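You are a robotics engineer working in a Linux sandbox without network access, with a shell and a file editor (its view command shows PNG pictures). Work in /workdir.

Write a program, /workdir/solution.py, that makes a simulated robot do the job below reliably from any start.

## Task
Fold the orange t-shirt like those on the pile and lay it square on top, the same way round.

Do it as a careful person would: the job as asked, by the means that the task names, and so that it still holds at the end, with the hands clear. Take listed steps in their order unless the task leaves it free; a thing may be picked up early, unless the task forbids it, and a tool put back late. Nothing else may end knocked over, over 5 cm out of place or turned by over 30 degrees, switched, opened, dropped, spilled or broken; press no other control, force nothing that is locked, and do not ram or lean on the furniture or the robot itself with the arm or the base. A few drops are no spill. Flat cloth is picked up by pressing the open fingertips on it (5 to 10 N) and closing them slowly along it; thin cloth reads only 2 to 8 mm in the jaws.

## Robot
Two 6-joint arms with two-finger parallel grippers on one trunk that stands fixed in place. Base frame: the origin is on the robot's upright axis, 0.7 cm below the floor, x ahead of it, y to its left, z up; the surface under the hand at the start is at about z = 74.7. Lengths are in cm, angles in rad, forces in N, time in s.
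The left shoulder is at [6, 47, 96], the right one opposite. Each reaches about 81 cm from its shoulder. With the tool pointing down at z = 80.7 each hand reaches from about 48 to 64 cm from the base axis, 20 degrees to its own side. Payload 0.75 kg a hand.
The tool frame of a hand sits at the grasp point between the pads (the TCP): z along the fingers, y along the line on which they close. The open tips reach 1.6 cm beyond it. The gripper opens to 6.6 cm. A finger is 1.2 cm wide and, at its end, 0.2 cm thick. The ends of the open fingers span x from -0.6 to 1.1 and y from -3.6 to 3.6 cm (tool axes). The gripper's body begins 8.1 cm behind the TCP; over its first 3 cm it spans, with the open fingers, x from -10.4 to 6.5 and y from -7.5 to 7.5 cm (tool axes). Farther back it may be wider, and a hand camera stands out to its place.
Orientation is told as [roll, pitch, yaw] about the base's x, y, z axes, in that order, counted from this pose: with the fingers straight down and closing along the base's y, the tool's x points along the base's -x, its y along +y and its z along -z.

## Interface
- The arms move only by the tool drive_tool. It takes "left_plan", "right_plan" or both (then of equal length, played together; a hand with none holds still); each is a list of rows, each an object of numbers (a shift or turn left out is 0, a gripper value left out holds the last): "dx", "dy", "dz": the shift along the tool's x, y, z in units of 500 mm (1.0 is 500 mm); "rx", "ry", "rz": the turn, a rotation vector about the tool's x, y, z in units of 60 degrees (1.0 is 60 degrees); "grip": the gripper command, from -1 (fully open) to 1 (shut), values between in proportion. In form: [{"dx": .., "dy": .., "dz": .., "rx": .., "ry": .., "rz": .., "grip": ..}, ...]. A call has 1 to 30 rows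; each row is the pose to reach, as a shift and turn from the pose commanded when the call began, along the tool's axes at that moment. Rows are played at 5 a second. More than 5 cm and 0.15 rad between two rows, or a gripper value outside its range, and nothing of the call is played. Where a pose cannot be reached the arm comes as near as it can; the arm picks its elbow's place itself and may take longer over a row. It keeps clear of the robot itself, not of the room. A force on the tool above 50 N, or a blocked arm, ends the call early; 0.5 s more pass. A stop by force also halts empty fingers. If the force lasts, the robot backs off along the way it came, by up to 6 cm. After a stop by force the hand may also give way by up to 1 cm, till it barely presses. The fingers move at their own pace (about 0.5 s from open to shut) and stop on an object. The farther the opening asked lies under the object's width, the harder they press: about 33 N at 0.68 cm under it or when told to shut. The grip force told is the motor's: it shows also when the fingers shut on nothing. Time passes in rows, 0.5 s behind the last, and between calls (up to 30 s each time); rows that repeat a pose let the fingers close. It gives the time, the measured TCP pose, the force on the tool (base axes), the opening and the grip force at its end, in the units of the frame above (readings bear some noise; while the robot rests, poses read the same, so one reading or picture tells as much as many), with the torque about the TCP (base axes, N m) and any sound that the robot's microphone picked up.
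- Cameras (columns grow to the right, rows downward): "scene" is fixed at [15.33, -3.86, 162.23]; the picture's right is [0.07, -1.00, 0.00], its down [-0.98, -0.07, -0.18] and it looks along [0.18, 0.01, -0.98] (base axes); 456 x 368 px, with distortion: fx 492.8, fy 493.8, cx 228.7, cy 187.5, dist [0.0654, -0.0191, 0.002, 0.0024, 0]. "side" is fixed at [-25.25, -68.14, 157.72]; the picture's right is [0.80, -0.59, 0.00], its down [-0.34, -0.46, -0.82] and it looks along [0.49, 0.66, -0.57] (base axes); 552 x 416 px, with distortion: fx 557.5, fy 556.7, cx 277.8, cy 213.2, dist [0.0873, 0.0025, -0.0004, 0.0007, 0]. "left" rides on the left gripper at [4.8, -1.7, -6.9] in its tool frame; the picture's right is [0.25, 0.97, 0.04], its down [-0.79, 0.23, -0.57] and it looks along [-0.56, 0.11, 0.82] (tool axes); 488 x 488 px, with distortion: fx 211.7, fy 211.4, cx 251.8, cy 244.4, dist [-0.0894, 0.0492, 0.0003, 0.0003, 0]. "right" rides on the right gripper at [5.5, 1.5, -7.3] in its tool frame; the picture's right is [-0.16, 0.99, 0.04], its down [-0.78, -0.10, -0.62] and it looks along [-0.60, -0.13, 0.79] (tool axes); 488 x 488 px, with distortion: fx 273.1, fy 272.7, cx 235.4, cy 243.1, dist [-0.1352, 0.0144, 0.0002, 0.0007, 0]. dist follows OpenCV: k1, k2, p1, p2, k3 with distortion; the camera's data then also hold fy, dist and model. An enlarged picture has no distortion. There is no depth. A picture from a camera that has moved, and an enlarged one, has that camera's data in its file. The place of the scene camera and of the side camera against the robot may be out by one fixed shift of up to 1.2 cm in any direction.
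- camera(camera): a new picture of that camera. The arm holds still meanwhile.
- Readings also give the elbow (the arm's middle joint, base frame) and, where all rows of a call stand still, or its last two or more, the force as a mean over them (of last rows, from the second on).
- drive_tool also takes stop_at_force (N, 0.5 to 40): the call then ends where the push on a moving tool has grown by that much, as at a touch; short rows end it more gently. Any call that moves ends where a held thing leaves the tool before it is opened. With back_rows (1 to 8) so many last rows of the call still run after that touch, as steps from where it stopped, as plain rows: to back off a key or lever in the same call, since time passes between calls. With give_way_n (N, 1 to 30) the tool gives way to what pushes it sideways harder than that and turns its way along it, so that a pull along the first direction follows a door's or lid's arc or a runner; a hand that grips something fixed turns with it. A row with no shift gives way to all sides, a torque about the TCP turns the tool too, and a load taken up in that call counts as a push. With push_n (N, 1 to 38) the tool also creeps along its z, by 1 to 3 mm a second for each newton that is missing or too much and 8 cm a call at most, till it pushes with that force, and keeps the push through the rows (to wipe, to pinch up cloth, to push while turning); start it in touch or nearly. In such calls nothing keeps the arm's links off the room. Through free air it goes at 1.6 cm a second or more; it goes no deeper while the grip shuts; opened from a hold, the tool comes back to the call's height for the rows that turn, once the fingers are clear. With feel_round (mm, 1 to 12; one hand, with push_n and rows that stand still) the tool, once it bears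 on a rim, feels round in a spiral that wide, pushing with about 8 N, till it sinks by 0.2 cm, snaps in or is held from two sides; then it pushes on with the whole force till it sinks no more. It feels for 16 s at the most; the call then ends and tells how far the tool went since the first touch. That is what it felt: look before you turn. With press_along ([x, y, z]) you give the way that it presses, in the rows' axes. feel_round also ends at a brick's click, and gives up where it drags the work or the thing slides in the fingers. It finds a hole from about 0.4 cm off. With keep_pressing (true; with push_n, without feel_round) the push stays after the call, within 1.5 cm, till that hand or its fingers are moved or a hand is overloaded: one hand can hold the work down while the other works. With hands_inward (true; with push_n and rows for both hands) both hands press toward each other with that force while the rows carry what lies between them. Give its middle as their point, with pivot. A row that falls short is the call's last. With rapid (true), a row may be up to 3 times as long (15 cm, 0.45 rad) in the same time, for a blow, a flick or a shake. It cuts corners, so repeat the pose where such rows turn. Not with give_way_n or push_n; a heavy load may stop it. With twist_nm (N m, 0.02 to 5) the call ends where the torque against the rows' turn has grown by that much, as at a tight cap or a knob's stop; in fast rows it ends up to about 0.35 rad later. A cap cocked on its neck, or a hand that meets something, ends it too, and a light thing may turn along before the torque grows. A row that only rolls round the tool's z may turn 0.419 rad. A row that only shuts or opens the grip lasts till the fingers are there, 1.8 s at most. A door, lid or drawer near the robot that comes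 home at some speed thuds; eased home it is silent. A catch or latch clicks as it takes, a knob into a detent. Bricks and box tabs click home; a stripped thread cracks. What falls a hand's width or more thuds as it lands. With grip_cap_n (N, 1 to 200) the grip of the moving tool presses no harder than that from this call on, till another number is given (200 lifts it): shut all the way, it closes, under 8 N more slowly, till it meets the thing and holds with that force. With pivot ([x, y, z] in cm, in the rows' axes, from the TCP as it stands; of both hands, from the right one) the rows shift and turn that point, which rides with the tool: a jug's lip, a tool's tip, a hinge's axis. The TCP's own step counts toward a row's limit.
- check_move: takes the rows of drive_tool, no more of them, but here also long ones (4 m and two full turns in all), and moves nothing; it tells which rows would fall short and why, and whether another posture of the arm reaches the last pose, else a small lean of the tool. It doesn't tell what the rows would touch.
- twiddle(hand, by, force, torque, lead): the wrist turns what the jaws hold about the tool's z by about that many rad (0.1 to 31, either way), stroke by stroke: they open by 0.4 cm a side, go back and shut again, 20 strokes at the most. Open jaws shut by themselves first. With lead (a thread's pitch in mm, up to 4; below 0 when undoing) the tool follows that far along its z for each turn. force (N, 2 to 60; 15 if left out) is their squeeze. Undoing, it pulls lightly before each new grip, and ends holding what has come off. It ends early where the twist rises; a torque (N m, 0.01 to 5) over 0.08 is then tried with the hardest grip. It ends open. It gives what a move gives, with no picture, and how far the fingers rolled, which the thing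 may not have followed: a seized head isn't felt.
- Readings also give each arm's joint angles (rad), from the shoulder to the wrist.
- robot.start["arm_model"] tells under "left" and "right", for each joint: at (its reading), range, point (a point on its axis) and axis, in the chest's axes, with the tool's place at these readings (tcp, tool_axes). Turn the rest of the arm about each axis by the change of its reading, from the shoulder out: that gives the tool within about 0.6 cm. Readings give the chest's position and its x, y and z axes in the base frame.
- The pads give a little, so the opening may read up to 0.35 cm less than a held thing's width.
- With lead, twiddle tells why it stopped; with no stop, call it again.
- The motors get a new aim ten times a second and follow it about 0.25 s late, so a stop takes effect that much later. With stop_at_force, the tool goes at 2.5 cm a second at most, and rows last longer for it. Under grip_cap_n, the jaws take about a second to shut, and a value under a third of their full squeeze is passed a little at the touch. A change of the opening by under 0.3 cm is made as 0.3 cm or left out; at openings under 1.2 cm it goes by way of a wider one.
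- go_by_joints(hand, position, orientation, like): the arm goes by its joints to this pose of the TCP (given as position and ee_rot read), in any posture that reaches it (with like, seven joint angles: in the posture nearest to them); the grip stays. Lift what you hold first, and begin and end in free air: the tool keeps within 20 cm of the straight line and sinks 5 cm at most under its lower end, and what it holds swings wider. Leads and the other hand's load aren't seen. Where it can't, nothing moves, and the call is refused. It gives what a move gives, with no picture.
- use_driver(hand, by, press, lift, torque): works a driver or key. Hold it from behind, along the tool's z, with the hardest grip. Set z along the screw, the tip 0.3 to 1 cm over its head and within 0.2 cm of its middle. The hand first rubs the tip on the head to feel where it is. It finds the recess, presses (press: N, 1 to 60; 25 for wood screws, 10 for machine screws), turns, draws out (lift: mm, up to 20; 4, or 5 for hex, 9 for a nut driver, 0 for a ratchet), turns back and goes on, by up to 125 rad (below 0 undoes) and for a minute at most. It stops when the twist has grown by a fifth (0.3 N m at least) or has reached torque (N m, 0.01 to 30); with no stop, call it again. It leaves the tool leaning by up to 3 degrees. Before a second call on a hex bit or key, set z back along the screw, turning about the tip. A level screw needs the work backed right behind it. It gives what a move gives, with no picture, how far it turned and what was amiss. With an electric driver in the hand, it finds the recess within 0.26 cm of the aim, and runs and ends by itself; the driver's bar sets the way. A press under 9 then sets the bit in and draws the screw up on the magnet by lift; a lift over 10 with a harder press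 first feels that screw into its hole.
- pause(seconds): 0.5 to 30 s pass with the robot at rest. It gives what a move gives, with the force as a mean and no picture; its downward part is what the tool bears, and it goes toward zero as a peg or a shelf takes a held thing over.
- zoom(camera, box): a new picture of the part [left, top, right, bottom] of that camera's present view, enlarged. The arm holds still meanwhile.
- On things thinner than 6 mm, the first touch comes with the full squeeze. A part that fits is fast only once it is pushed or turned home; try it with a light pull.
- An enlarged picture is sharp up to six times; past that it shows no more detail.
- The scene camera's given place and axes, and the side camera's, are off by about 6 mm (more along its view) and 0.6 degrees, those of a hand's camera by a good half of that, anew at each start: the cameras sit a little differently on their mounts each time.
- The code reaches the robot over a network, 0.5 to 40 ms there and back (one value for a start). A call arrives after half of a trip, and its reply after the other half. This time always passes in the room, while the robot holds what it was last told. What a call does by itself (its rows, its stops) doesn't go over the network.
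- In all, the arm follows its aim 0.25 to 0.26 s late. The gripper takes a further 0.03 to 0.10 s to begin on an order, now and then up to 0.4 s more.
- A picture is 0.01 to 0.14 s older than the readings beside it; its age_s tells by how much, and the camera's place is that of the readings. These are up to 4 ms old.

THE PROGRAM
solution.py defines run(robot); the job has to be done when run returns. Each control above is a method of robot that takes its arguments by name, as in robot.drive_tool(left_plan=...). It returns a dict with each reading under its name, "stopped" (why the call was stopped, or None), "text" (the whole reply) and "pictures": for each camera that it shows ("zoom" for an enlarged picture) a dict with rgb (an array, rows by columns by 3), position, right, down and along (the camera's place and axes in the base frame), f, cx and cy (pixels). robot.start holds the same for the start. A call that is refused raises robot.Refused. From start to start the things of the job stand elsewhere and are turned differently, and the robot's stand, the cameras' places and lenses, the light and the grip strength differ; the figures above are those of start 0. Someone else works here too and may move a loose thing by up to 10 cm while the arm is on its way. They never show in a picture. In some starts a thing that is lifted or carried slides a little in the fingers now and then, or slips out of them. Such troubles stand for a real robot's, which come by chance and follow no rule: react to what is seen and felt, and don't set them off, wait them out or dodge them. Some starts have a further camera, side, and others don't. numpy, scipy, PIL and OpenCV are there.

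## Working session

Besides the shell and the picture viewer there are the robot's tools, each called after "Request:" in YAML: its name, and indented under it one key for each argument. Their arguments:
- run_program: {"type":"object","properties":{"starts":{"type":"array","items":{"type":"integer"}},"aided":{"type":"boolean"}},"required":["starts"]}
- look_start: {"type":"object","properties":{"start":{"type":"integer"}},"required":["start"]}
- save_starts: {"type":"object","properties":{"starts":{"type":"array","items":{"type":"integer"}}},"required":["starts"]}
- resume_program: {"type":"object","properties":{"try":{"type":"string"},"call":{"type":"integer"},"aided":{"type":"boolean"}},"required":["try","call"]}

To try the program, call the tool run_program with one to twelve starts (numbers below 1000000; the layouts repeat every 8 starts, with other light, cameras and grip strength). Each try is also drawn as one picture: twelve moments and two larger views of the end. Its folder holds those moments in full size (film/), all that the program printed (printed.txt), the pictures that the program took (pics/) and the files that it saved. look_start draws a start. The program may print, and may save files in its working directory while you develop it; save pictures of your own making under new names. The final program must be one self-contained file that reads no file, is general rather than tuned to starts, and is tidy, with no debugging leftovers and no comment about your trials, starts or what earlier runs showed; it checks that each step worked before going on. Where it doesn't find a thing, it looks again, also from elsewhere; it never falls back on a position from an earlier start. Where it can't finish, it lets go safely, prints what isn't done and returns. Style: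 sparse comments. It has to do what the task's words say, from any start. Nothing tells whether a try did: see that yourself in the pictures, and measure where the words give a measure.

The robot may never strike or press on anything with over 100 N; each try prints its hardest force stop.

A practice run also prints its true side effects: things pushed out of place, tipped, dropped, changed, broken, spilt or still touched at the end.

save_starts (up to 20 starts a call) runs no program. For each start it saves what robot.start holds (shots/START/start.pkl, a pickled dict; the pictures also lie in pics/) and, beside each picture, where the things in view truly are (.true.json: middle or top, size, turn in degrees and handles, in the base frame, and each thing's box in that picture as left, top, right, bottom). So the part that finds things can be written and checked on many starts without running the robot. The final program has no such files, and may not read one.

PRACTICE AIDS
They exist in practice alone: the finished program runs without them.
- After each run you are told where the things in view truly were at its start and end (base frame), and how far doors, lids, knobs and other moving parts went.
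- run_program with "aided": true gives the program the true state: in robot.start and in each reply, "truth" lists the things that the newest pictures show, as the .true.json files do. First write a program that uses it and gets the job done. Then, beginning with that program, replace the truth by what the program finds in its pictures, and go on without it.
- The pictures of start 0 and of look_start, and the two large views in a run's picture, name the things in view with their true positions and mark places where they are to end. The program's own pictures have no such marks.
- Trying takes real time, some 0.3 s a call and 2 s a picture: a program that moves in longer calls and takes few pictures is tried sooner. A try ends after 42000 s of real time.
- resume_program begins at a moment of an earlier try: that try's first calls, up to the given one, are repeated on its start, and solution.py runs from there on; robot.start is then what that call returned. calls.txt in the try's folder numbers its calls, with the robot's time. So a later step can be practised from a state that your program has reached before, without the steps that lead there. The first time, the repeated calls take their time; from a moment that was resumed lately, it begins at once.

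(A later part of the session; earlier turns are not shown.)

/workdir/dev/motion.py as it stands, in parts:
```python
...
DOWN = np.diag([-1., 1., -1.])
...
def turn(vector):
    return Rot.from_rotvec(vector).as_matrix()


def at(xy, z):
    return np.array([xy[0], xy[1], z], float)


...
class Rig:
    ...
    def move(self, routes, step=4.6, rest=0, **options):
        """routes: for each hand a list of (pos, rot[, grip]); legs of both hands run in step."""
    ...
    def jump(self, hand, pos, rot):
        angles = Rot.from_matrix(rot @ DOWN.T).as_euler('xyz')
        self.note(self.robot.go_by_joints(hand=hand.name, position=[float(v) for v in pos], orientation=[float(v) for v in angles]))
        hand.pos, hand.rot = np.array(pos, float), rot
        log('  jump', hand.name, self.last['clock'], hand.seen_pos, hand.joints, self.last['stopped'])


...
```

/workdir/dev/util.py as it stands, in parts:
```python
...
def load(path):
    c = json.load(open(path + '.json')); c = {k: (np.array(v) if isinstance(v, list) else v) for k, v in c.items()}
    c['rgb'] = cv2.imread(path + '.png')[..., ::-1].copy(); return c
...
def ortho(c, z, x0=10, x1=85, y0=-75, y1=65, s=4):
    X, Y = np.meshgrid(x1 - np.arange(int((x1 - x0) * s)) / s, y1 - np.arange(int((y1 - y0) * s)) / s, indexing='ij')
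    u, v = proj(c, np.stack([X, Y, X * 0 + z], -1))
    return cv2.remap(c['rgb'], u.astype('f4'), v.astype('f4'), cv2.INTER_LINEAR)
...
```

View /workdir/m.png

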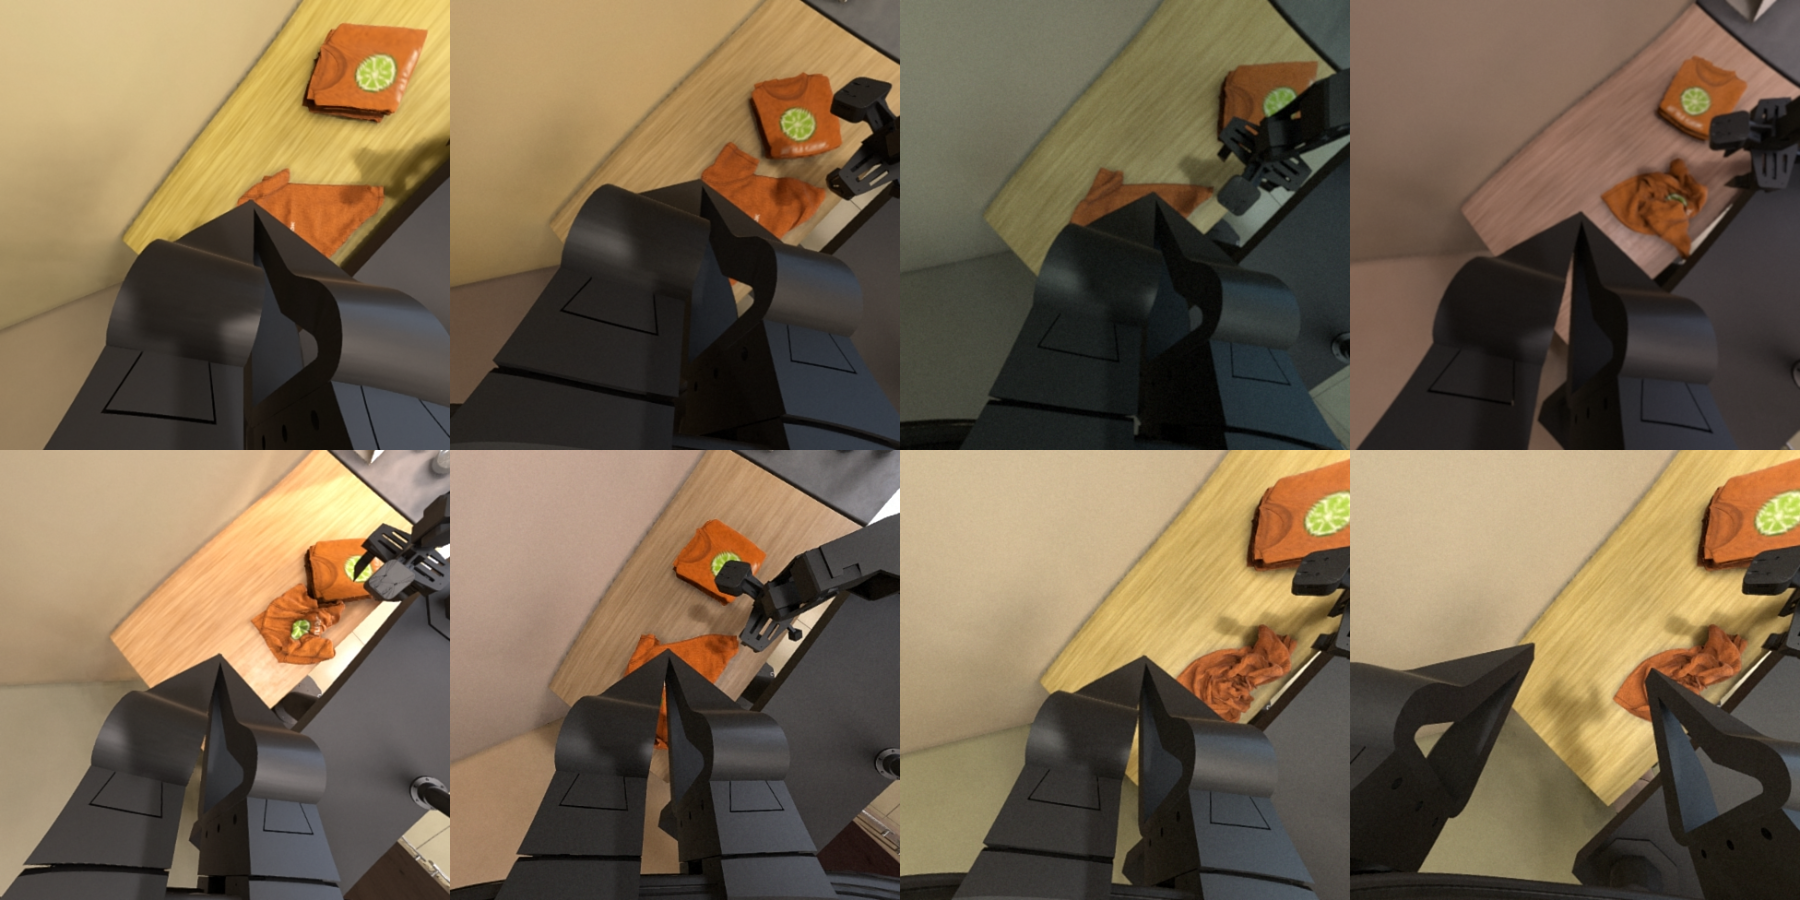

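```bash
cd /workdir; for i in 3 4 7 0; do echo == $i; cat runs/005_start$i/log.txt | grep -v -e jump -e "gap 6\.[56]. $"  | grep -A12 -e "^pinch"  | grep -v -e "gap 0.0. $" | cut -c1-150 | tail -n 17 | head -n 14; done
python -c "
import sys,glob; sys.path.insert(0,'dev')
from util import *
rows=[]
for i in [0,1,2,3,4,7]:
    sd=sorted(glob.glob(f'runs/005_start{i}/pics/*side.png')); sc=sorted(glob.glob(f'runs/005_start{i}/pics/*scene.png'))
    rows.append(np.hstack([cv2.resize(cv2.imread(f),(330,260)) for f in [sc[4],sd[-3],sd[-2],sd[-1],sc[-3],sc[-1]]]))
cv2.imwrite('m.png',np.vstack(rows))
"
```

```text
== 3
pinch left [31.4 13.9] 0.89 0 True
  l t69.5 (85s) cmd [31.4 13.9 76.8] err [ 0.3  0.2 -1.2] F [ 1.   0.2 10. ] gap 0.38 {'push_n': 7}
  l t73.9 (41s) cmd [ 42.  -2. 138.] err [ 0.9 -0.3 -1.7] F [-5.2  8.  -7.7] gap 0.36 
truth [[45.1, -2.1, 100.6], [42.9, -3.0, 84.5], [49.5, -4.2, 88.4], [44.0, -2.9, 136.6]] [41.9, 3.5, 112.7] 0.12
lowest 1 51.78
  l t76.6 (22s) cmd [ 42.   25.  103.8] err [-0.  -0.2 -0.3] F [-0.7 -0.9  1.8] gap 0.36 
truth [[43.0, 17.3, 75.2], [43.1, 7.8, 74.2], [48.1, 6.0, 74.1], [41.9, 24.6, 102.1]] [49.9, 25.6, 78.3] 0.26
pinch right [43.   9.8] 1.63 0.6 True
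  r t84.1 (55s) cmd [42.3  9.3 76.6] err [-0.   0.6 -0.7] F [ -6.6 -11.5   8.6] gap 0.89 {'push_n': 7}
  l t88.0 (58s) cmd [ 55.2  28.5 110. ] err [-1.2 -3.8 -1. ] F [-11.2  -4.8  -6.5] gap 0.30 
  r t88.0 (58s) cmd [ 55.2 -19.3 110. ] err [-1.5  3.7 -2.4] F [-2.1  8.3 -3.3] gap 0.89 
truth [[58.6, 0.5, 81.6], [53.4, -15.8, 105.5], [57.7, -18.2, 101.2], [54.2, 24.5, 107.6]] [60.2, 0.3, 98.5] 0.27
  l t91.0 (38s) cmd [31.2 28.5 77.5] err [ 0.  -2.4  0.5] F [  2.7 -19.4   1.8] gap 0.34 
  r t91.0 (38s) cmd [ 31.2 -19.3  77.5] err [-0.   2.9  0.4] F [ 5.4 21.5  1.4] gap 0.91 
== 4
pinch left [34.3  7.8] 2.78 0 True
  l t64.4 (44s) cmd [34.3  7.8 76.7] err [-0.2  0.2 -1. ] F [-2.8  3.8  7.1] gap 0.35 {'push_n': 7}
  l t68.7 (49s) cmd [ 42.   -2.  137.9] err [ 0.2 -0.7 -1.6] F [-6.2  9.6 -9.7] gap 0.30 
truth [[49.5, -2.8, 100.2], [42.0, -1.6, 83.1], [49.5, -1.4, 87.4], [41.8, -4.7, 138.2]] [47.5, -8.3, 113.2] 0.09
lowest 1 53.25
  l t71.4 (29s) cmd [ 42.   25.  105.2] err [ 0.  -0.3 -0.3] F [0.2 0.  1.9] gap 0.30 
truth [[47.2, 25.0, 74.1], [40.6, 9.4, 74.1], [47.0, 13.0, 74.0], [41.6, 22.2, 103.7]] [46.3, 22.6, 81.3] 0.17
pinch right [40.8 11.4] 3.05 0 True
  r t78.5 (46s) cmd [40.7 10.5 76.5] err [-0.4  0.8 -0.6] F [ -8.3 -10.2  10.8] gap 0.86 {'push_n': 7}
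  l t82.2 (65s) cmd [ 57.6  25.4 109.9] err [-1.4 -3.3 -1.1] F [-12.   -2.1  -6.3] gap 0.30 
  r t82.2 (65s) cmd [ 57.6 -23.8 109.9] err [-1.6  3.8 -1.3] F [-12.5   2.5  -6.7] gap 0.81 
truth [[58.0, -3.2, 85.6], [56.9, -22.1, 107.2], [58.6, -21.9, 93.4], [55.8, 19.6, 108.4]] [58.2, 4.6, 93.2] 0.15
  l t85.2 (60s) cmd [33.6 25.4 77.4] err [-0.5 -2.3  0.1] F [  4.3 -18.9  -1.7] gap 0.30 
  r t85.2 (60s) cmd [ 33.6 -23.8  77.4] err [-0.5  2.5  0.1] F [ 4.1 18.1  0.4] gap 0.81 
== 7
pinch left [35.4  4.6] 1.26 0 True
  l t71.7 (113s) cmd [35.4  4.6 76. ] err [ 0.1  0.5 -0.7] F [-1.9  4.6  9.9] gap 0.34 {'push_n': 7}
  l t76.0 (47s) cmd [ 42.   -2.  137.2] err [ 0.  -0.6 -1.8] F [-7.4  9.7 -9.8] gap 0.30 
truth [[40.7, -3.3, 135.3], [50.5, -3.0, 106.6], [44.2, 6.8, 82.0], [36.9, -1.8, 100.2]] [47.6, -6.4, 87.6] 0.11
lowest 2 53.370000000000005
  l t78.8 (36s) cmd [ 42.   25.  104.6] err [-0.2 -0.3 -0.2] F [ 0.8 -1.1  1.5] gap 0.30 
truth [[41.5, 24.5, 104.5], [47.5, 22.6, 74.3], [42.1, 6.4, 73.3], [33.7, 15.5, 73.3]] [46.5, 3.0, 73.5] 0.19
pinch right [42.1  8.4] 1.58 0.3 True
  r t85.9 (62s) cmd [41.3  8.2 75.8] err [0.  0.3 0.6] F [-2.5 -2.2 11.2] gap 1.23 {'push_n': 7}
  l t89.0 (51s) cmd [ 51.3  35.3 109.2] err [-1.4 -4.7 -0.9] F [-11.2 -12.3  -6.5] gap 0.40 
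  r t89.0 (51s) cmd [ 51.3 -14.1 109.2] err [-3.   4.5 -1.4] F [ 2.7 17.5  0.9] gap 1.23 
truth [[49.4, 30.6, 108.5], [47.9, 15.8, 79.7], [47.5, -9.7, 105.5], [41.6, -4.8, 100.2]] [52.0, -10.1, 102.7] 0.2
  l t92.0 (46s) cmd [27.3 35.3 76.7] err [ 0.7 -2.   0.5] F [  2.7 -22.6   1.7] gap 0.32 
  r t92.0 (46s) cmd [ 27.3 -14.1  76.7] err [-0.6  3.   1.1] F [ 3.1 25.   2.7] gap 1.20 
== 0
pinch left [38.   3.9] 2.95 0 True
  l t68.5 (93s) cmd [38.   3.9 77.5] err [ 0.1  0.3 -1.2] F [-2.8  4.6  9.4] gap 0.35 {'push_n': 7}
  l t72.8 (48s) cmd [ 42.   -2.  138.7] err [ 0.4 -0.5 -1.9] F [-7.1 10.6 -9.6] gap 0.35 
truth [[43.4, -9.9, 99.1], [45.3, -6.5, 81.9], [50.3, -2.1, 87.0], [41.9, -3.9, 138.2]] [46.8, -9.1, 112.9] 0.09
lowest 1 54.859999999999985
  l t75.5 (30s) cmd [ 42.   25.  107.6] err [ 0.1 -0.2 -0.4] F [ 0.7 -1.4  2.4] gap 0.32 
truth [[41.7, 10.3, 76.0], [48.8, 0.4, 74.9], [48.3, 13.1, 74.8], [41.6, 22.6, 106.2]] [44.2, 18.8, 84.2] 0.17
pinch right [48.3  2.3] 3.41 -0.3 True
  r t83.7 (60s) cmd [48.2  1.6 77.3] err [ 1.  -0.4 -1. ] F [ 0.5 -3.3 10.8] gap 0.41 {'push_n': 7}
  l t86.8 (36s) cmd [ 48.   29.6 110.7] err [-0.3 -0.5 -1. ] F [-9.6  2.7 -7.3] gap 0.32 
  r t86.8 (36s) cmd [ 48.  -21.2 110.7] err [-0.2  0.9 -3.2] F [-1.2  1.  -5.2] gap 0.41 
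truth [[43.6, 1.6, 88.2], [47.8, -20.9, 105.7], [50.2, 0.6, 74.8], [47.2, 26.7, 109.0]] [49.2, 23.5, 85.7] 0.17
  l t89.7 (40s) cmd [24.  29.6 78.2] err [ 0.4 -0.1 -0.3] F [ 0.5 -1.1  3.3] gap 0.32 
  r t89.7 (40s) cmd [ 24.  -21.2  78.2] err [ 0.   0.7 -0.6] F [1.3 1.7 2.9] gap 0.41 
```

View /workdir/m.png

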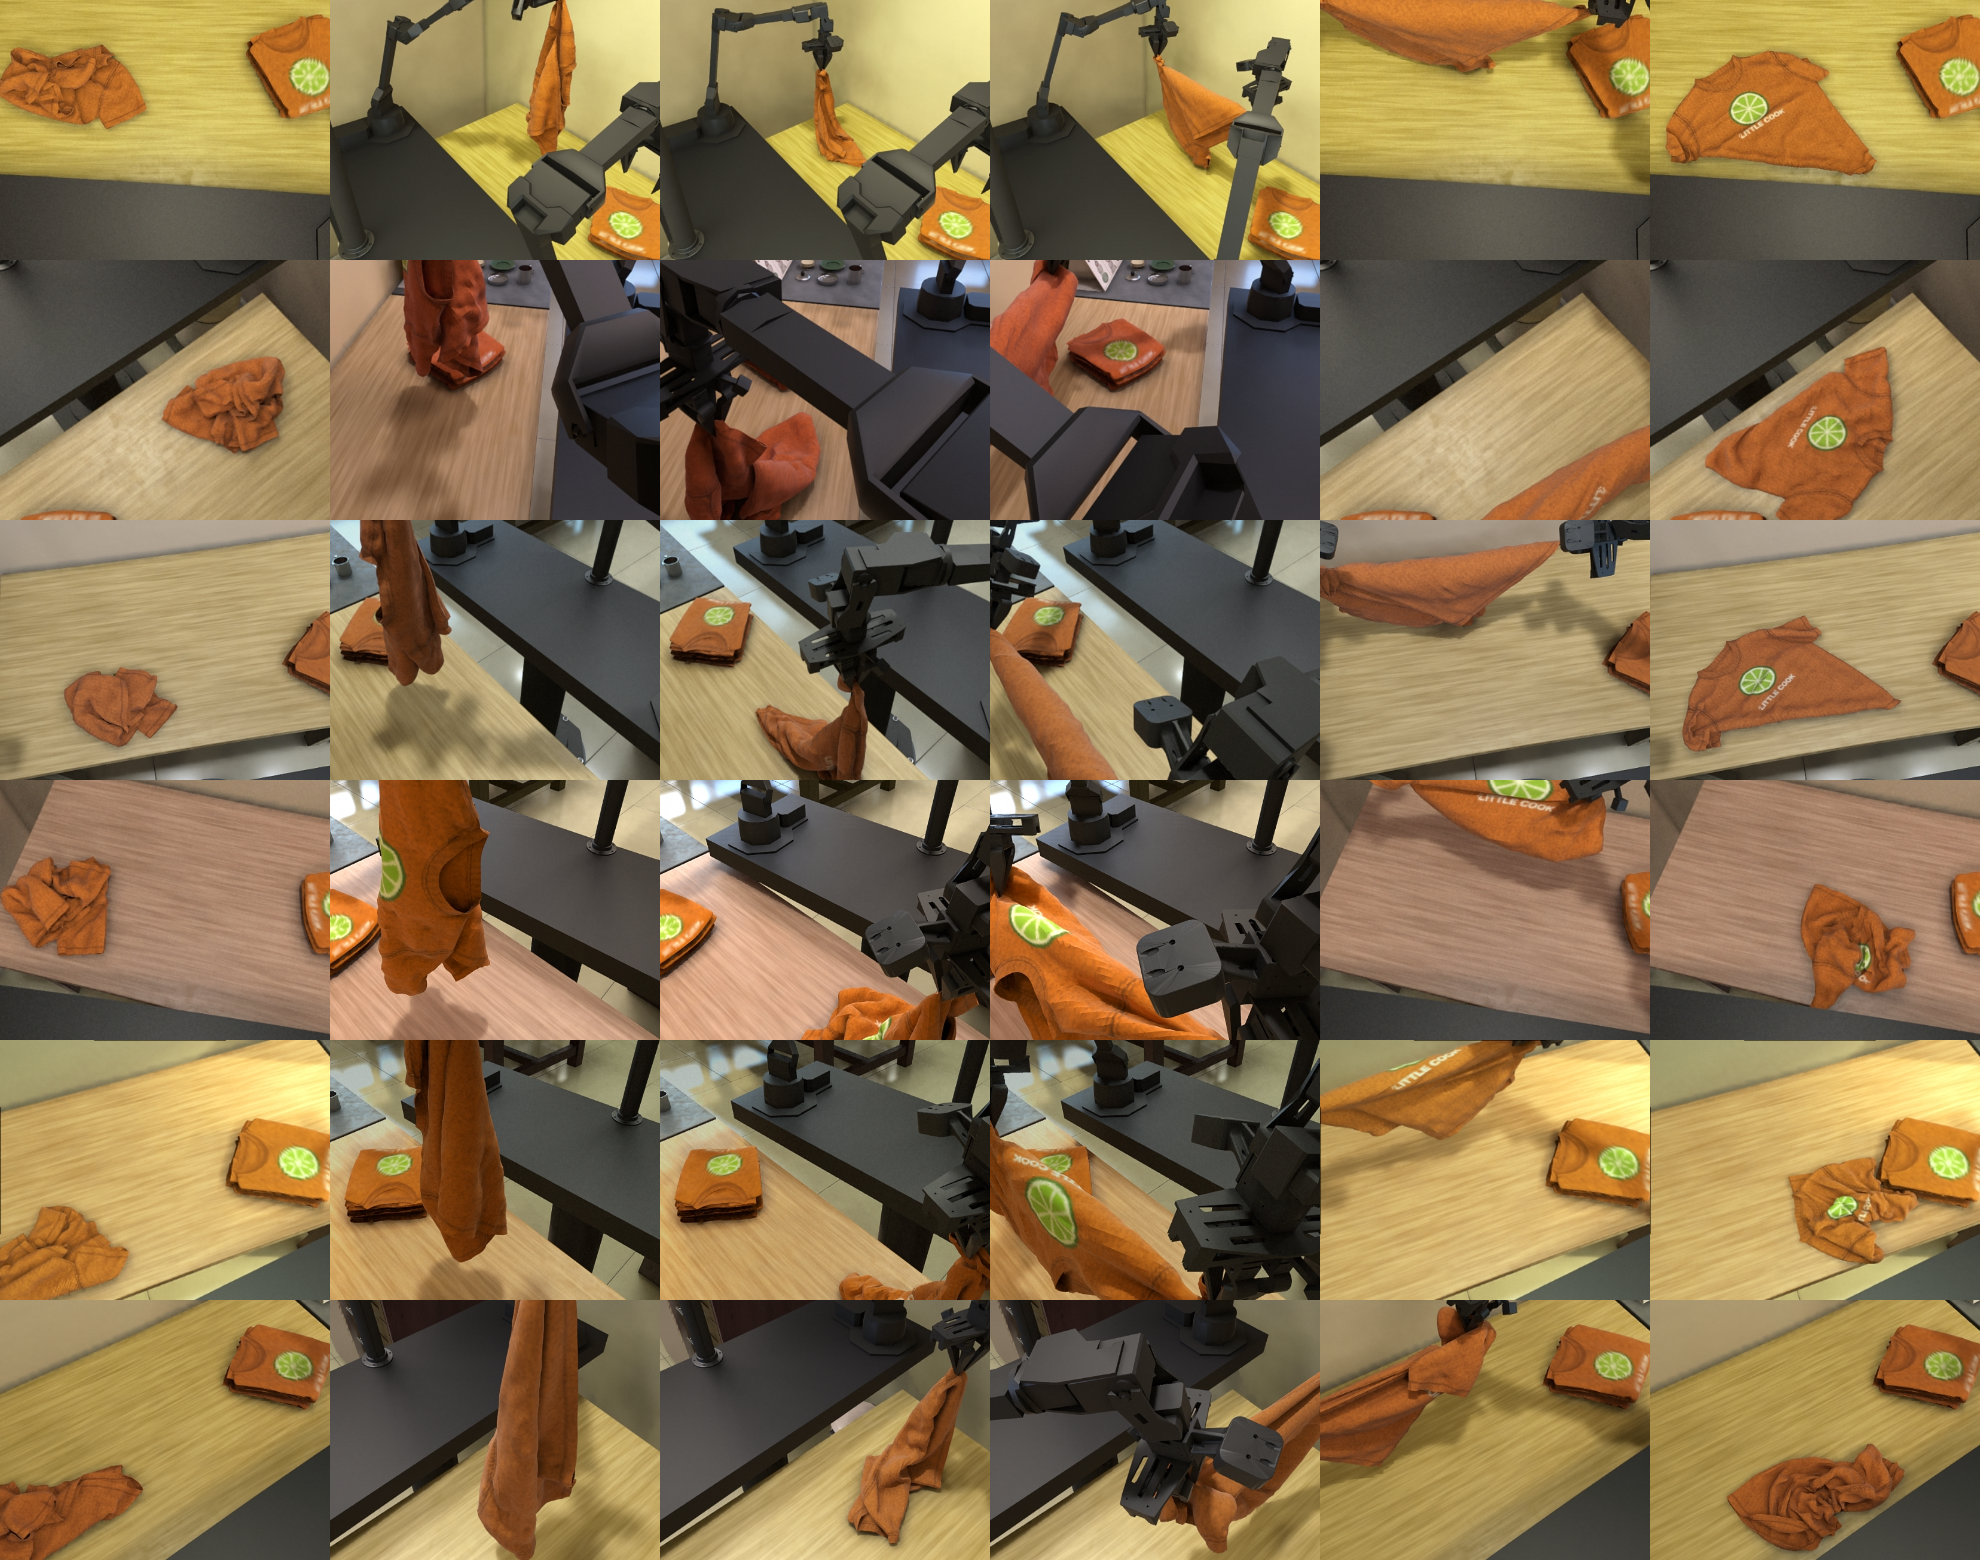

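```bash
cd /workdir; cat dev/motion.py > solution.py; cat >> solution.py <<'EOF'
def run(robot):
    rig = Rig(robot); L, R = rig.hands; shots = []
    def snap(tag, c, tiles):
        r = robot.camera(camera=c); z = [robot.zoom(camera=c, box=b)['pictures']['zoom'] for b in tiles]
        shots.append(dict(tag=tag, cam=c, pic=r['pictures'][c], zooms=z, truth=r['truth'], read={k: v for k, v in rig.last.items() if k not in ('pictures', 'arm_model')}))
    for h in (L, R): rig.jump(h, [30, 45 * h.side, 112], DOWN)
    for rep in range(2):
        for tag, p, tilt in (('near', (34, 21, 119), -2), ('far', (41, 19, 120), 18)):
            rig.move({h: [(np.array(p) * [1, h.side, 1], turn([0, -np.radians(tilt), 0]) @ DOWN)] for h in (L, R)}, rest=2)
            for h in (L, R): snap(tag, h.name, [[0, 0, 250, 250], [238, 0, 488, 250]] if rep == 0 else [])
        rig.move({h: [([30, 45 * h.side, 112], DOWN)] for h in (L, R)})
        if rep == 0:
            snap('park', 'scene', [[0, 0, 232, 188], [224, 0, 456, 188], [0, 180, 232, 368], [224, 180, 456, 368]])
            if 'side' in robot.start['pictures']: snap('park', 'side', [])
            for h, xy in ((L, (36, 30)), (R, (30, -14))):
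                if h is R:
                    tee = [t for t in robot.start['truth'] if t['name'].startswith('orange')][0]
                    xy = (29, tee['centre'][1] - 17)
                rig.move({h: [(at(xy, 95), DOWN), (at(xy, 80), DOWN)]})
                snap('low', h.name, [])
                rig.move({h: [(at(xy, 72), DOWN)]}, step=.5, stop_at_force=6)
                snap('touch', h.name, []); snap('touch', 'scene', [])
                rig.move({h: [(at(xy, 100), DOWN), ([30, 45 * h.side, 112], DOWN)]})
    pickle.dump(shots, open('shots.pkl', 'wb'))
EOF
```

```text
(no output)
```

Request:
run_program:
  starts: [1,2,4,5,8,10,11,12,14,15]
  aided: true

```text
start 1: the program ran to its end; ended at 31 s after 42 calls; force stops 0; side effects: none; picture: runs/006_start1/film.png
truly, at the start (base frame, cm): orange t-shirt middle [43.9, 1.9, 77.3], its own corners (two of the hem, then the upper outer ends) [[42.5, -13.1, 75.9], [45.7, -8.1, 75.0], [44.4, -4.9, 74.8], [36.4, 12.9, 74.8]], the middle of its top edge [54.6, 3.9, 75.9], 23% lying open; folded orange t-shirt middle [48.4, -26.4, 79.7]; folded orange t-shirt middle [48.0, -26.9, 77.6]; folded orange t-shirt middle [48.8, -26.7, 75.7]
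truly, at the end (base frame, cm): orange t-shirt middle [43.9, 1.9, 77.3], its own corners (two of the hem, then the upper outer ends) [[42.5, -13.1, 75.9], [45.7, -8.1, 75.0], [44.4, -4.9, 74.8], [36.4, 12.9, 74.8]], the middle of its top edge [54.6, 3.9, 75.9], 23% lying open; folded orange t-shirt middle [48.4, -26.4, 79.7]; folded orange t-shirt middle [48.0, -26.9, 77.6]; folded orange t-shirt middle [48.8, -26.7, 75.7]

start 2: the program ran to its end; ended at 32 s after 42 calls; force stops 0; side effects: none; picture: runs/006_start2/film.png
truly, at the start (base frame, cm): orange t-shirt middle [48.5, 8.8, 76.8], its own corners (two of the hem, then the upper outer ends) [[40.3, 12.6, 73.9], [44.9, 7.4, 73.8], [47.3, 2.6, 73.8], [38.9, 19.5, 73.8]], the middle of its top edge [59.2, 7.5, 75.0], 19% lying open; folded orange t-shirt middle [41.8, -33.2, 78.6]; folded orange t-shirt middle [42.1, -33.7, 76.6]; folded orange t-shirt middle [42.1, -32.9, 74.7]
truly, at the end (base frame, cm): orange t-shirt middle [48.5, 8.8, 76.8], its own corners (two of the hem, then the upper outer ends) [[40.3, 12.6, 73.9], [44.9, 7.4, 73.8], [47.3, 2.6, 73.8], [38.9, 19.5, 73.8]], the middle of its top edge [59.2, 7.5, 75.0], 19% lying open; folded orange t-shirt middle [41.8, -33.2, 78.6]; folded orange t-shirt middle [42.1, -33.7, 76.6]; folded orange t-shirt middle [42.1, -32.9, 74.7]

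start 4: the program ran to its end; ended at 31 s after 42 calls; force stops 0; side effects: none; picture: runs/006_start4/film.png
truly, at the start (base frame, cm): orange t-shirt middle [45.6, -8.2, 76.7], its own corners (two of the hem, then the upper outer ends) [[37.5, -8.2, 74.1], [39.8, -16.2, 74.3], [44.6, -17.0, 74.0], [40.2, 1.5, 74.0]], the middle of its top edge [56.5, -9.6, 75.2], 20% lying open; folded orange t-shirt middle [38.6, -38.0, 78.9]; folded orange t-shirt middle [39.0, -38.4, 76.8]; folded orange t-shirt middle [38.9, -37.6, 74.9]
truly, at the end (base frame, cm): orange t-shirt middle [45.6, -8.2, 76.7], its own corners (two of the hem, then the upper outer ends) [[37.5, -8.2, 74.1], [39.8, -16.2, 74.3], [44.6, -17.0, 74.0], [40.2, 1.5, 74.0]], the middle of its top edge [56.5, -9.6, 75.2], 20% lying open; folded orange t-shirt middle [38.6, -38.0, 78.9]; folded orange t-shirt middle [39.0, -38.4, 76.8]; folded orange t-shirt middle [38.9, -37.6, 74.9]

start 5: the program ran to its end; ended at 33 s after 42 calls; force stops 0; side effects: none; picture: runs/006_start5/film.png
truly, at the start (base frame, cm): orange t-shirt middle [46.9, 9.9, 76.9], its own corners (two of the hem, then the upper outer ends) [[41.6, 13.6, 74.0], [47.7, 13.1, 75.9], [52.2, 4.0, 73.9], [41.3, 17.0, 73.9]], the middle of its top edge [58.8, 10.7, 74.0], 20% lying open; folded orange t-shirt middle [53.8, -19.7, 78.7]; folded orange t-shirt middle [53.7, -20.3, 76.7]; folded orange t-shirt middle [54.3, -19.7, 74.8]
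truly, at the end (base frame, cm): orange t-shirt middle [46.9, 9.9, 76.9], its own corners (two of the hem, then the upper outer ends) [[41.6, 13.6, 74.0], [47.7, 13.1, 75.9], [52.2, 4.0, 73.9], [41.3, 17.0, 73.9]], the middle of its top edge [58.8, 10.7, 74.0], 20% lying open

start 8: the program ran to its end; ended at 31 s after 42 calls; force stops 0; side effects: none; picture: runs/006_start8/film.png
truly, at the start (base frame, cm): orange t-shirt middle [36.0, -4.8, 77.7], its own corners (two of the hem, then the upper outer ends) [[29.8, -14.2, 75.1], [33.1, -11.2, 75.5], [38.4, -14.7, 74.8], [31.3, 5.5, 74.8]], the middle of its top edge [42.5, -12.8, 74.9], 20% lying open; folded orange t-shirt middle [49.4, -36.4, 79.6]; folded orange t-shirt middle [49.6, -36.9, 77.6]; folded orange t-shirt middle [49.8, -36.1, 75.7]
truly, at the end (base frame, cm): orange t-shirt middle [36.0, -4.8, 77.7], its own corners (two of the hem, then the upper outer ends) [[29.8, -14.2, 75.1], [33.1, -11.2, 75.5], [38.4, -14.7, 74.8], [31.3, 5.5, 74.8]], the middle of its top edge [42.5, -12.8, 74.9], 20% lying open; folded orange t-shirt middle [49.4, -36.4, 79.6]; folded orange t-shirt middle [49.6, -36.9, 77.6]; folded orange t-shirt middle [49.8, -36.1, 75.7]

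start 10: the program ran to its end; ended at 32 s after 42 calls; force stops 0; side effects: none; picture: runs/006_start10/film.png
truly, at the start (base frame, cm): orange t-shirt middle [48.5, 8.8, 76.8], its own corners (two of the hem, then the upper outer ends) [[40.3, 12.6, 73.9], [44.9, 7.5, 73.8], [47.3, 2.6, 73.8], [38.9, 19.5, 73.8]], the middle of its top edge [59.2, 7.5, 75.0], 19% lying open; folded orange t-shirt middle [41.8, -33.2, 78.6]; folded orange t-shirt middle [42.2, -33.7, 76.6]; folded orange t-shirt middle [42.1, -32.8, 74.7]
truly, at the end (base frame, cm): orange t-shirt middle [48.5, 8.8, 76.8], its own corners (two of the hem, then the upper outer ends) [[40.3, 12.6, 73.9], [44.9, 7.5, 73.8], [47.3, 2.6, 73.8], [38.9, 19.5, 73.8]], the middle of its top edge [59.2, 7.5, 75.0], 19% lying open; folded orange t-shirt middle [41.8, -33.2, 78.6]; folded orange t-shirt middle [42.2, -33.7, 76.6]; folded orange t-shirt middle [42.1, -32.8, 74.7]

start 11: the program ran to its end; ended at 31 s after 42 calls; force stops 0; side effects: none; picture: runs/006_start11/film.png
truly, at the start (base frame, cm): orange t-shirt middle [43.2, -4.4, 77.4], its own corners (two of the hem, then the upper outer ends) [[35.9, -6.6, 74.2], [41.8, -4.7, 75.2], [45.5, -12.7, 74.1], [37.5, 5.4, 74.1]], the middle of its top edge [54.5, -9.6, 74.7], 17% lying open; folded orange t-shirt middle [47.0, -44.6, 78.9]; folded orange t-shirt middle [46.4, -44.7, 76.9]; folded orange t-shirt middle [47.1, -45.1, 74.9]
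truly, at the end (base frame, cm): orange t-shirt middle [43.2, -4.4, 77.4], its own corners (two of the hem, then the upper outer ends) [[35.9, -6.6, 74.2], [41.8, -4.7, 75.2], [45.5, -12.7, 74.1], [37.5, 5.4, 74.1]], the middle of its top edge [54.5, -9.6, 74.7], 17% lying open; folded orange t-shirt middle [47.0, -44.6, 78.9]; folded orange t-shirt middle [46.4, -44.7, 76.9]; folded orange t-shirt middle [47.1, -45.1, 74.9]

start 12: the program ran to its end; ended at 31 s after 42 calls; force stops 0; side effects: none; picture: runs/006_start12/film.png
truly, at the start (base frame, cm): orange t-shirt middle [45.6, -8.2, 76.7], its own corners (two of the hem, then the upper outer ends) [[37.5, -8.3, 74.1], [39.8, -16.2, 74.3], [44.5, -17.0, 74.0], [40.2, 1.5, 74.0]], the middle of its top edge [56.4, -9.7, 75.2], 20% lying open; folded orange t-shirt middle [38.6, -38.0, 78.9]; folded orange t-shirt middle [39.0, -38.4, 76.8]; folded orange t-shirt middle [38.9, -37.6, 74.9]
truly, at the end (base frame, cm): orange t-shirt middle [45.6, -8.2, 76.7], its own corners (two of the hem, then the upper outer ends) [[37.5, -8.3, 74.1], [39.8, -16.2, 74.3], [44.5, -17.0, 74.0], [40.2, 1.5, 74.0]], the middle of its top edge [56.4, -9.7, 75.2], 20% lying open; folded orange t-shirt middle [38.6, -38.0, 78.9]; folded orange t-shirt middle [39.0, -38.4, 76.8]; folded orange t-shirt middle [38.9, -37.6, 74.9]

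start 14: the program ran to its end; ended at 32 s after 42 calls; force stops 0; side effects: none; picture: runs/006_start14/film.png
truly, at the start (base frame, cm): orange t-shirt middle [45.7, 2.9, 76.5], its own corners (two of the hem, then the upper outer ends) [[43.1, -0.5, 74.3], [47.3, -4.7, 78.2], [45.1, -8.5, 73.4], [38.2, 10.2, 73.4]], the middle of its top edge [55.0, 0.5, 74.3], 17% lying open
truly, at the end (base frame, cm): orange t-shirt middle [45.7, 2.9, 76.5], its own corners (two of the hem, then the upper outer ends) [[43.1, -0.5, 74.3], [47.3, -4.7, 78.2], [45.1, -8.5, 73.4], [38.2, 10.2, 73.4]], the middle of its top edge [55.0, 0.5, 74.3], 17% lying open; folded orange t-shirt middle [50.9, -34.5, 78.2]; folded orange t-shirt middle [51.0, -35.1, 76.2]; folded orange t-shirt middle [51.3, -34.3, 74.2]

start 15: the program ran to its end; ended at 32 s after 42 calls; force stops 0; side effects: none; picture: runs/006_start15/film.png
truly, at the start (base frame, cm): orange t-shirt middle [39.3, 1.6, 76.5], its own corners (two of the hem, then the upper outer ends) [[33.2, 1.2, 73.3], [40.7, -3.5, 73.6], [42.7, -4.0, 73.3], [35.6, 7.8, 73.3]], the middle of its top edge [49.4, -0.1, 73.3], 17% lying open; folded orange t-shirt middle [42.7, -45.1, 78.1]; folded orange t-shirt middle [42.9, -45.6, 76.1]; folded orange t-shirt middle [43.0, -44.8, 74.1]
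truly, at the end (base frame, cm): orange t-shirt middle [39.3, 1.6, 76.5], its own corners (two of the hem, then the upper outer ends) [[33.2, 1.2, 73.3], [40.7, -3.5, 73.6], [42.7, -4.0, 73.3], [35.6, 7.8, 73.3]], the middle of its top edge [49.4, -0.1, 73.3], 17% lying open; folded orange t-shirt middle [42.7, -45.1, 78.1]; folded orange t-shirt middle [42.9, -45.6, 76.1]; folded orange t-shirt middle [43.0, -44.8, 74.1]
```

```bash
cd /workdir; grep -h stop_at runs/006_*/log.txt | cut -c1-100 | head -8; grep -h '!' runs/006_start1/log.txt | head -3; python -c "
import sys,glob; sys.path.insert(0,'dev')
from util import *
Z=[74.7,74.7,73.7,74,73.9,73.8,73.3,73.2]
rows=[]
for i in [1,12,15]:
    S=pickle.load(open(f'runs/006_start{i}/shots.pkl','rb'))
    ims=[]
    for s in S[:5]:
        acc=None
        for z in s['zooms']:
            o=ortho(z,Z[i%8],s=4.3); acc=o if acc is None else np.where((acc.max(2)==0)[...,None],o,acc)
        ims.append(acc)
    ims.append(cv2.resize(S[0]['zooms'][0]['rgb'],ims[0].shape[1::-1]))
    rows+= [np.hstack(ims[:3]),np.hstack(ims[3:])]
cv2.imwrite('m.png',np.vstack(rows)[...,::-1]); print(S[0]['zooms'][0]['rgb'].shape,S[0]['zooms'][0]['f'],S[0]['pic']['f'])
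"
```

```text
  l t14.1 (1s) cmd [35.8 30.2 76.5] err [0. 0. 0.] F [-0.4  1.1  2.1] gap 6.59 {'stop_at_force': 6}
  r t22.2 (1s) cmd [ 29.4 -15.5  76.3] err [0. 0. 0.] F [-1.4 -1.9  1. ] gap 6.58 {'stop_at_force': 
  l t14.3 (2s) cmd [35.9 30.2 75.3] err [0. 0. 0.] F [-0.5  0.1  4.6] gap 6.60 {'stop_at_force': 6}
  r t22.8 (1s) cmd [29.1 -8.5 75.4] err [0. 0. 0.] F [-2.  -3.   2.4] gap 6.60 {'stop_at_force': 6}
  l t14.4 (1s) cmd [35.9 30.3 75.6] err [0. 0. 0.] F [-2.1  0.9  0. ] gap 6.60 {'stop_at_force': 6}
  r t22.5 (1s) cmd [ 29.3 -21.6  75.6] err [0. 0. 0.] F [0.4 0.4 3.6] gap 6.60 {'stop_at_force': 6}
  l t14.4 (1s) cmd [36.  30.2 75.6] err [0. 0. 0.] F [0.1 0.4 4.1] gap 6.61 {'stop_at_force': 6}
  r t22.4 (6s) cmd [ 29.2 -25.4  75.5] err [0. 0. 0.] F [-0.9 -0.7  0.3] gap 6.58 {'stop_at_force': 
  ! ["stopped in row 9 (left hand): the force on the tool changed by as much as was asked; the commanded pose now lies on the row's line, as far along as the tool got"]
  ! ["stopped in row 9 (right hand): the force on the tool changed by as much as was asked; the commanded pose now lies on the row's line, as far along as the tool got"]
(488, 488, 3) 332.8 192.4
```

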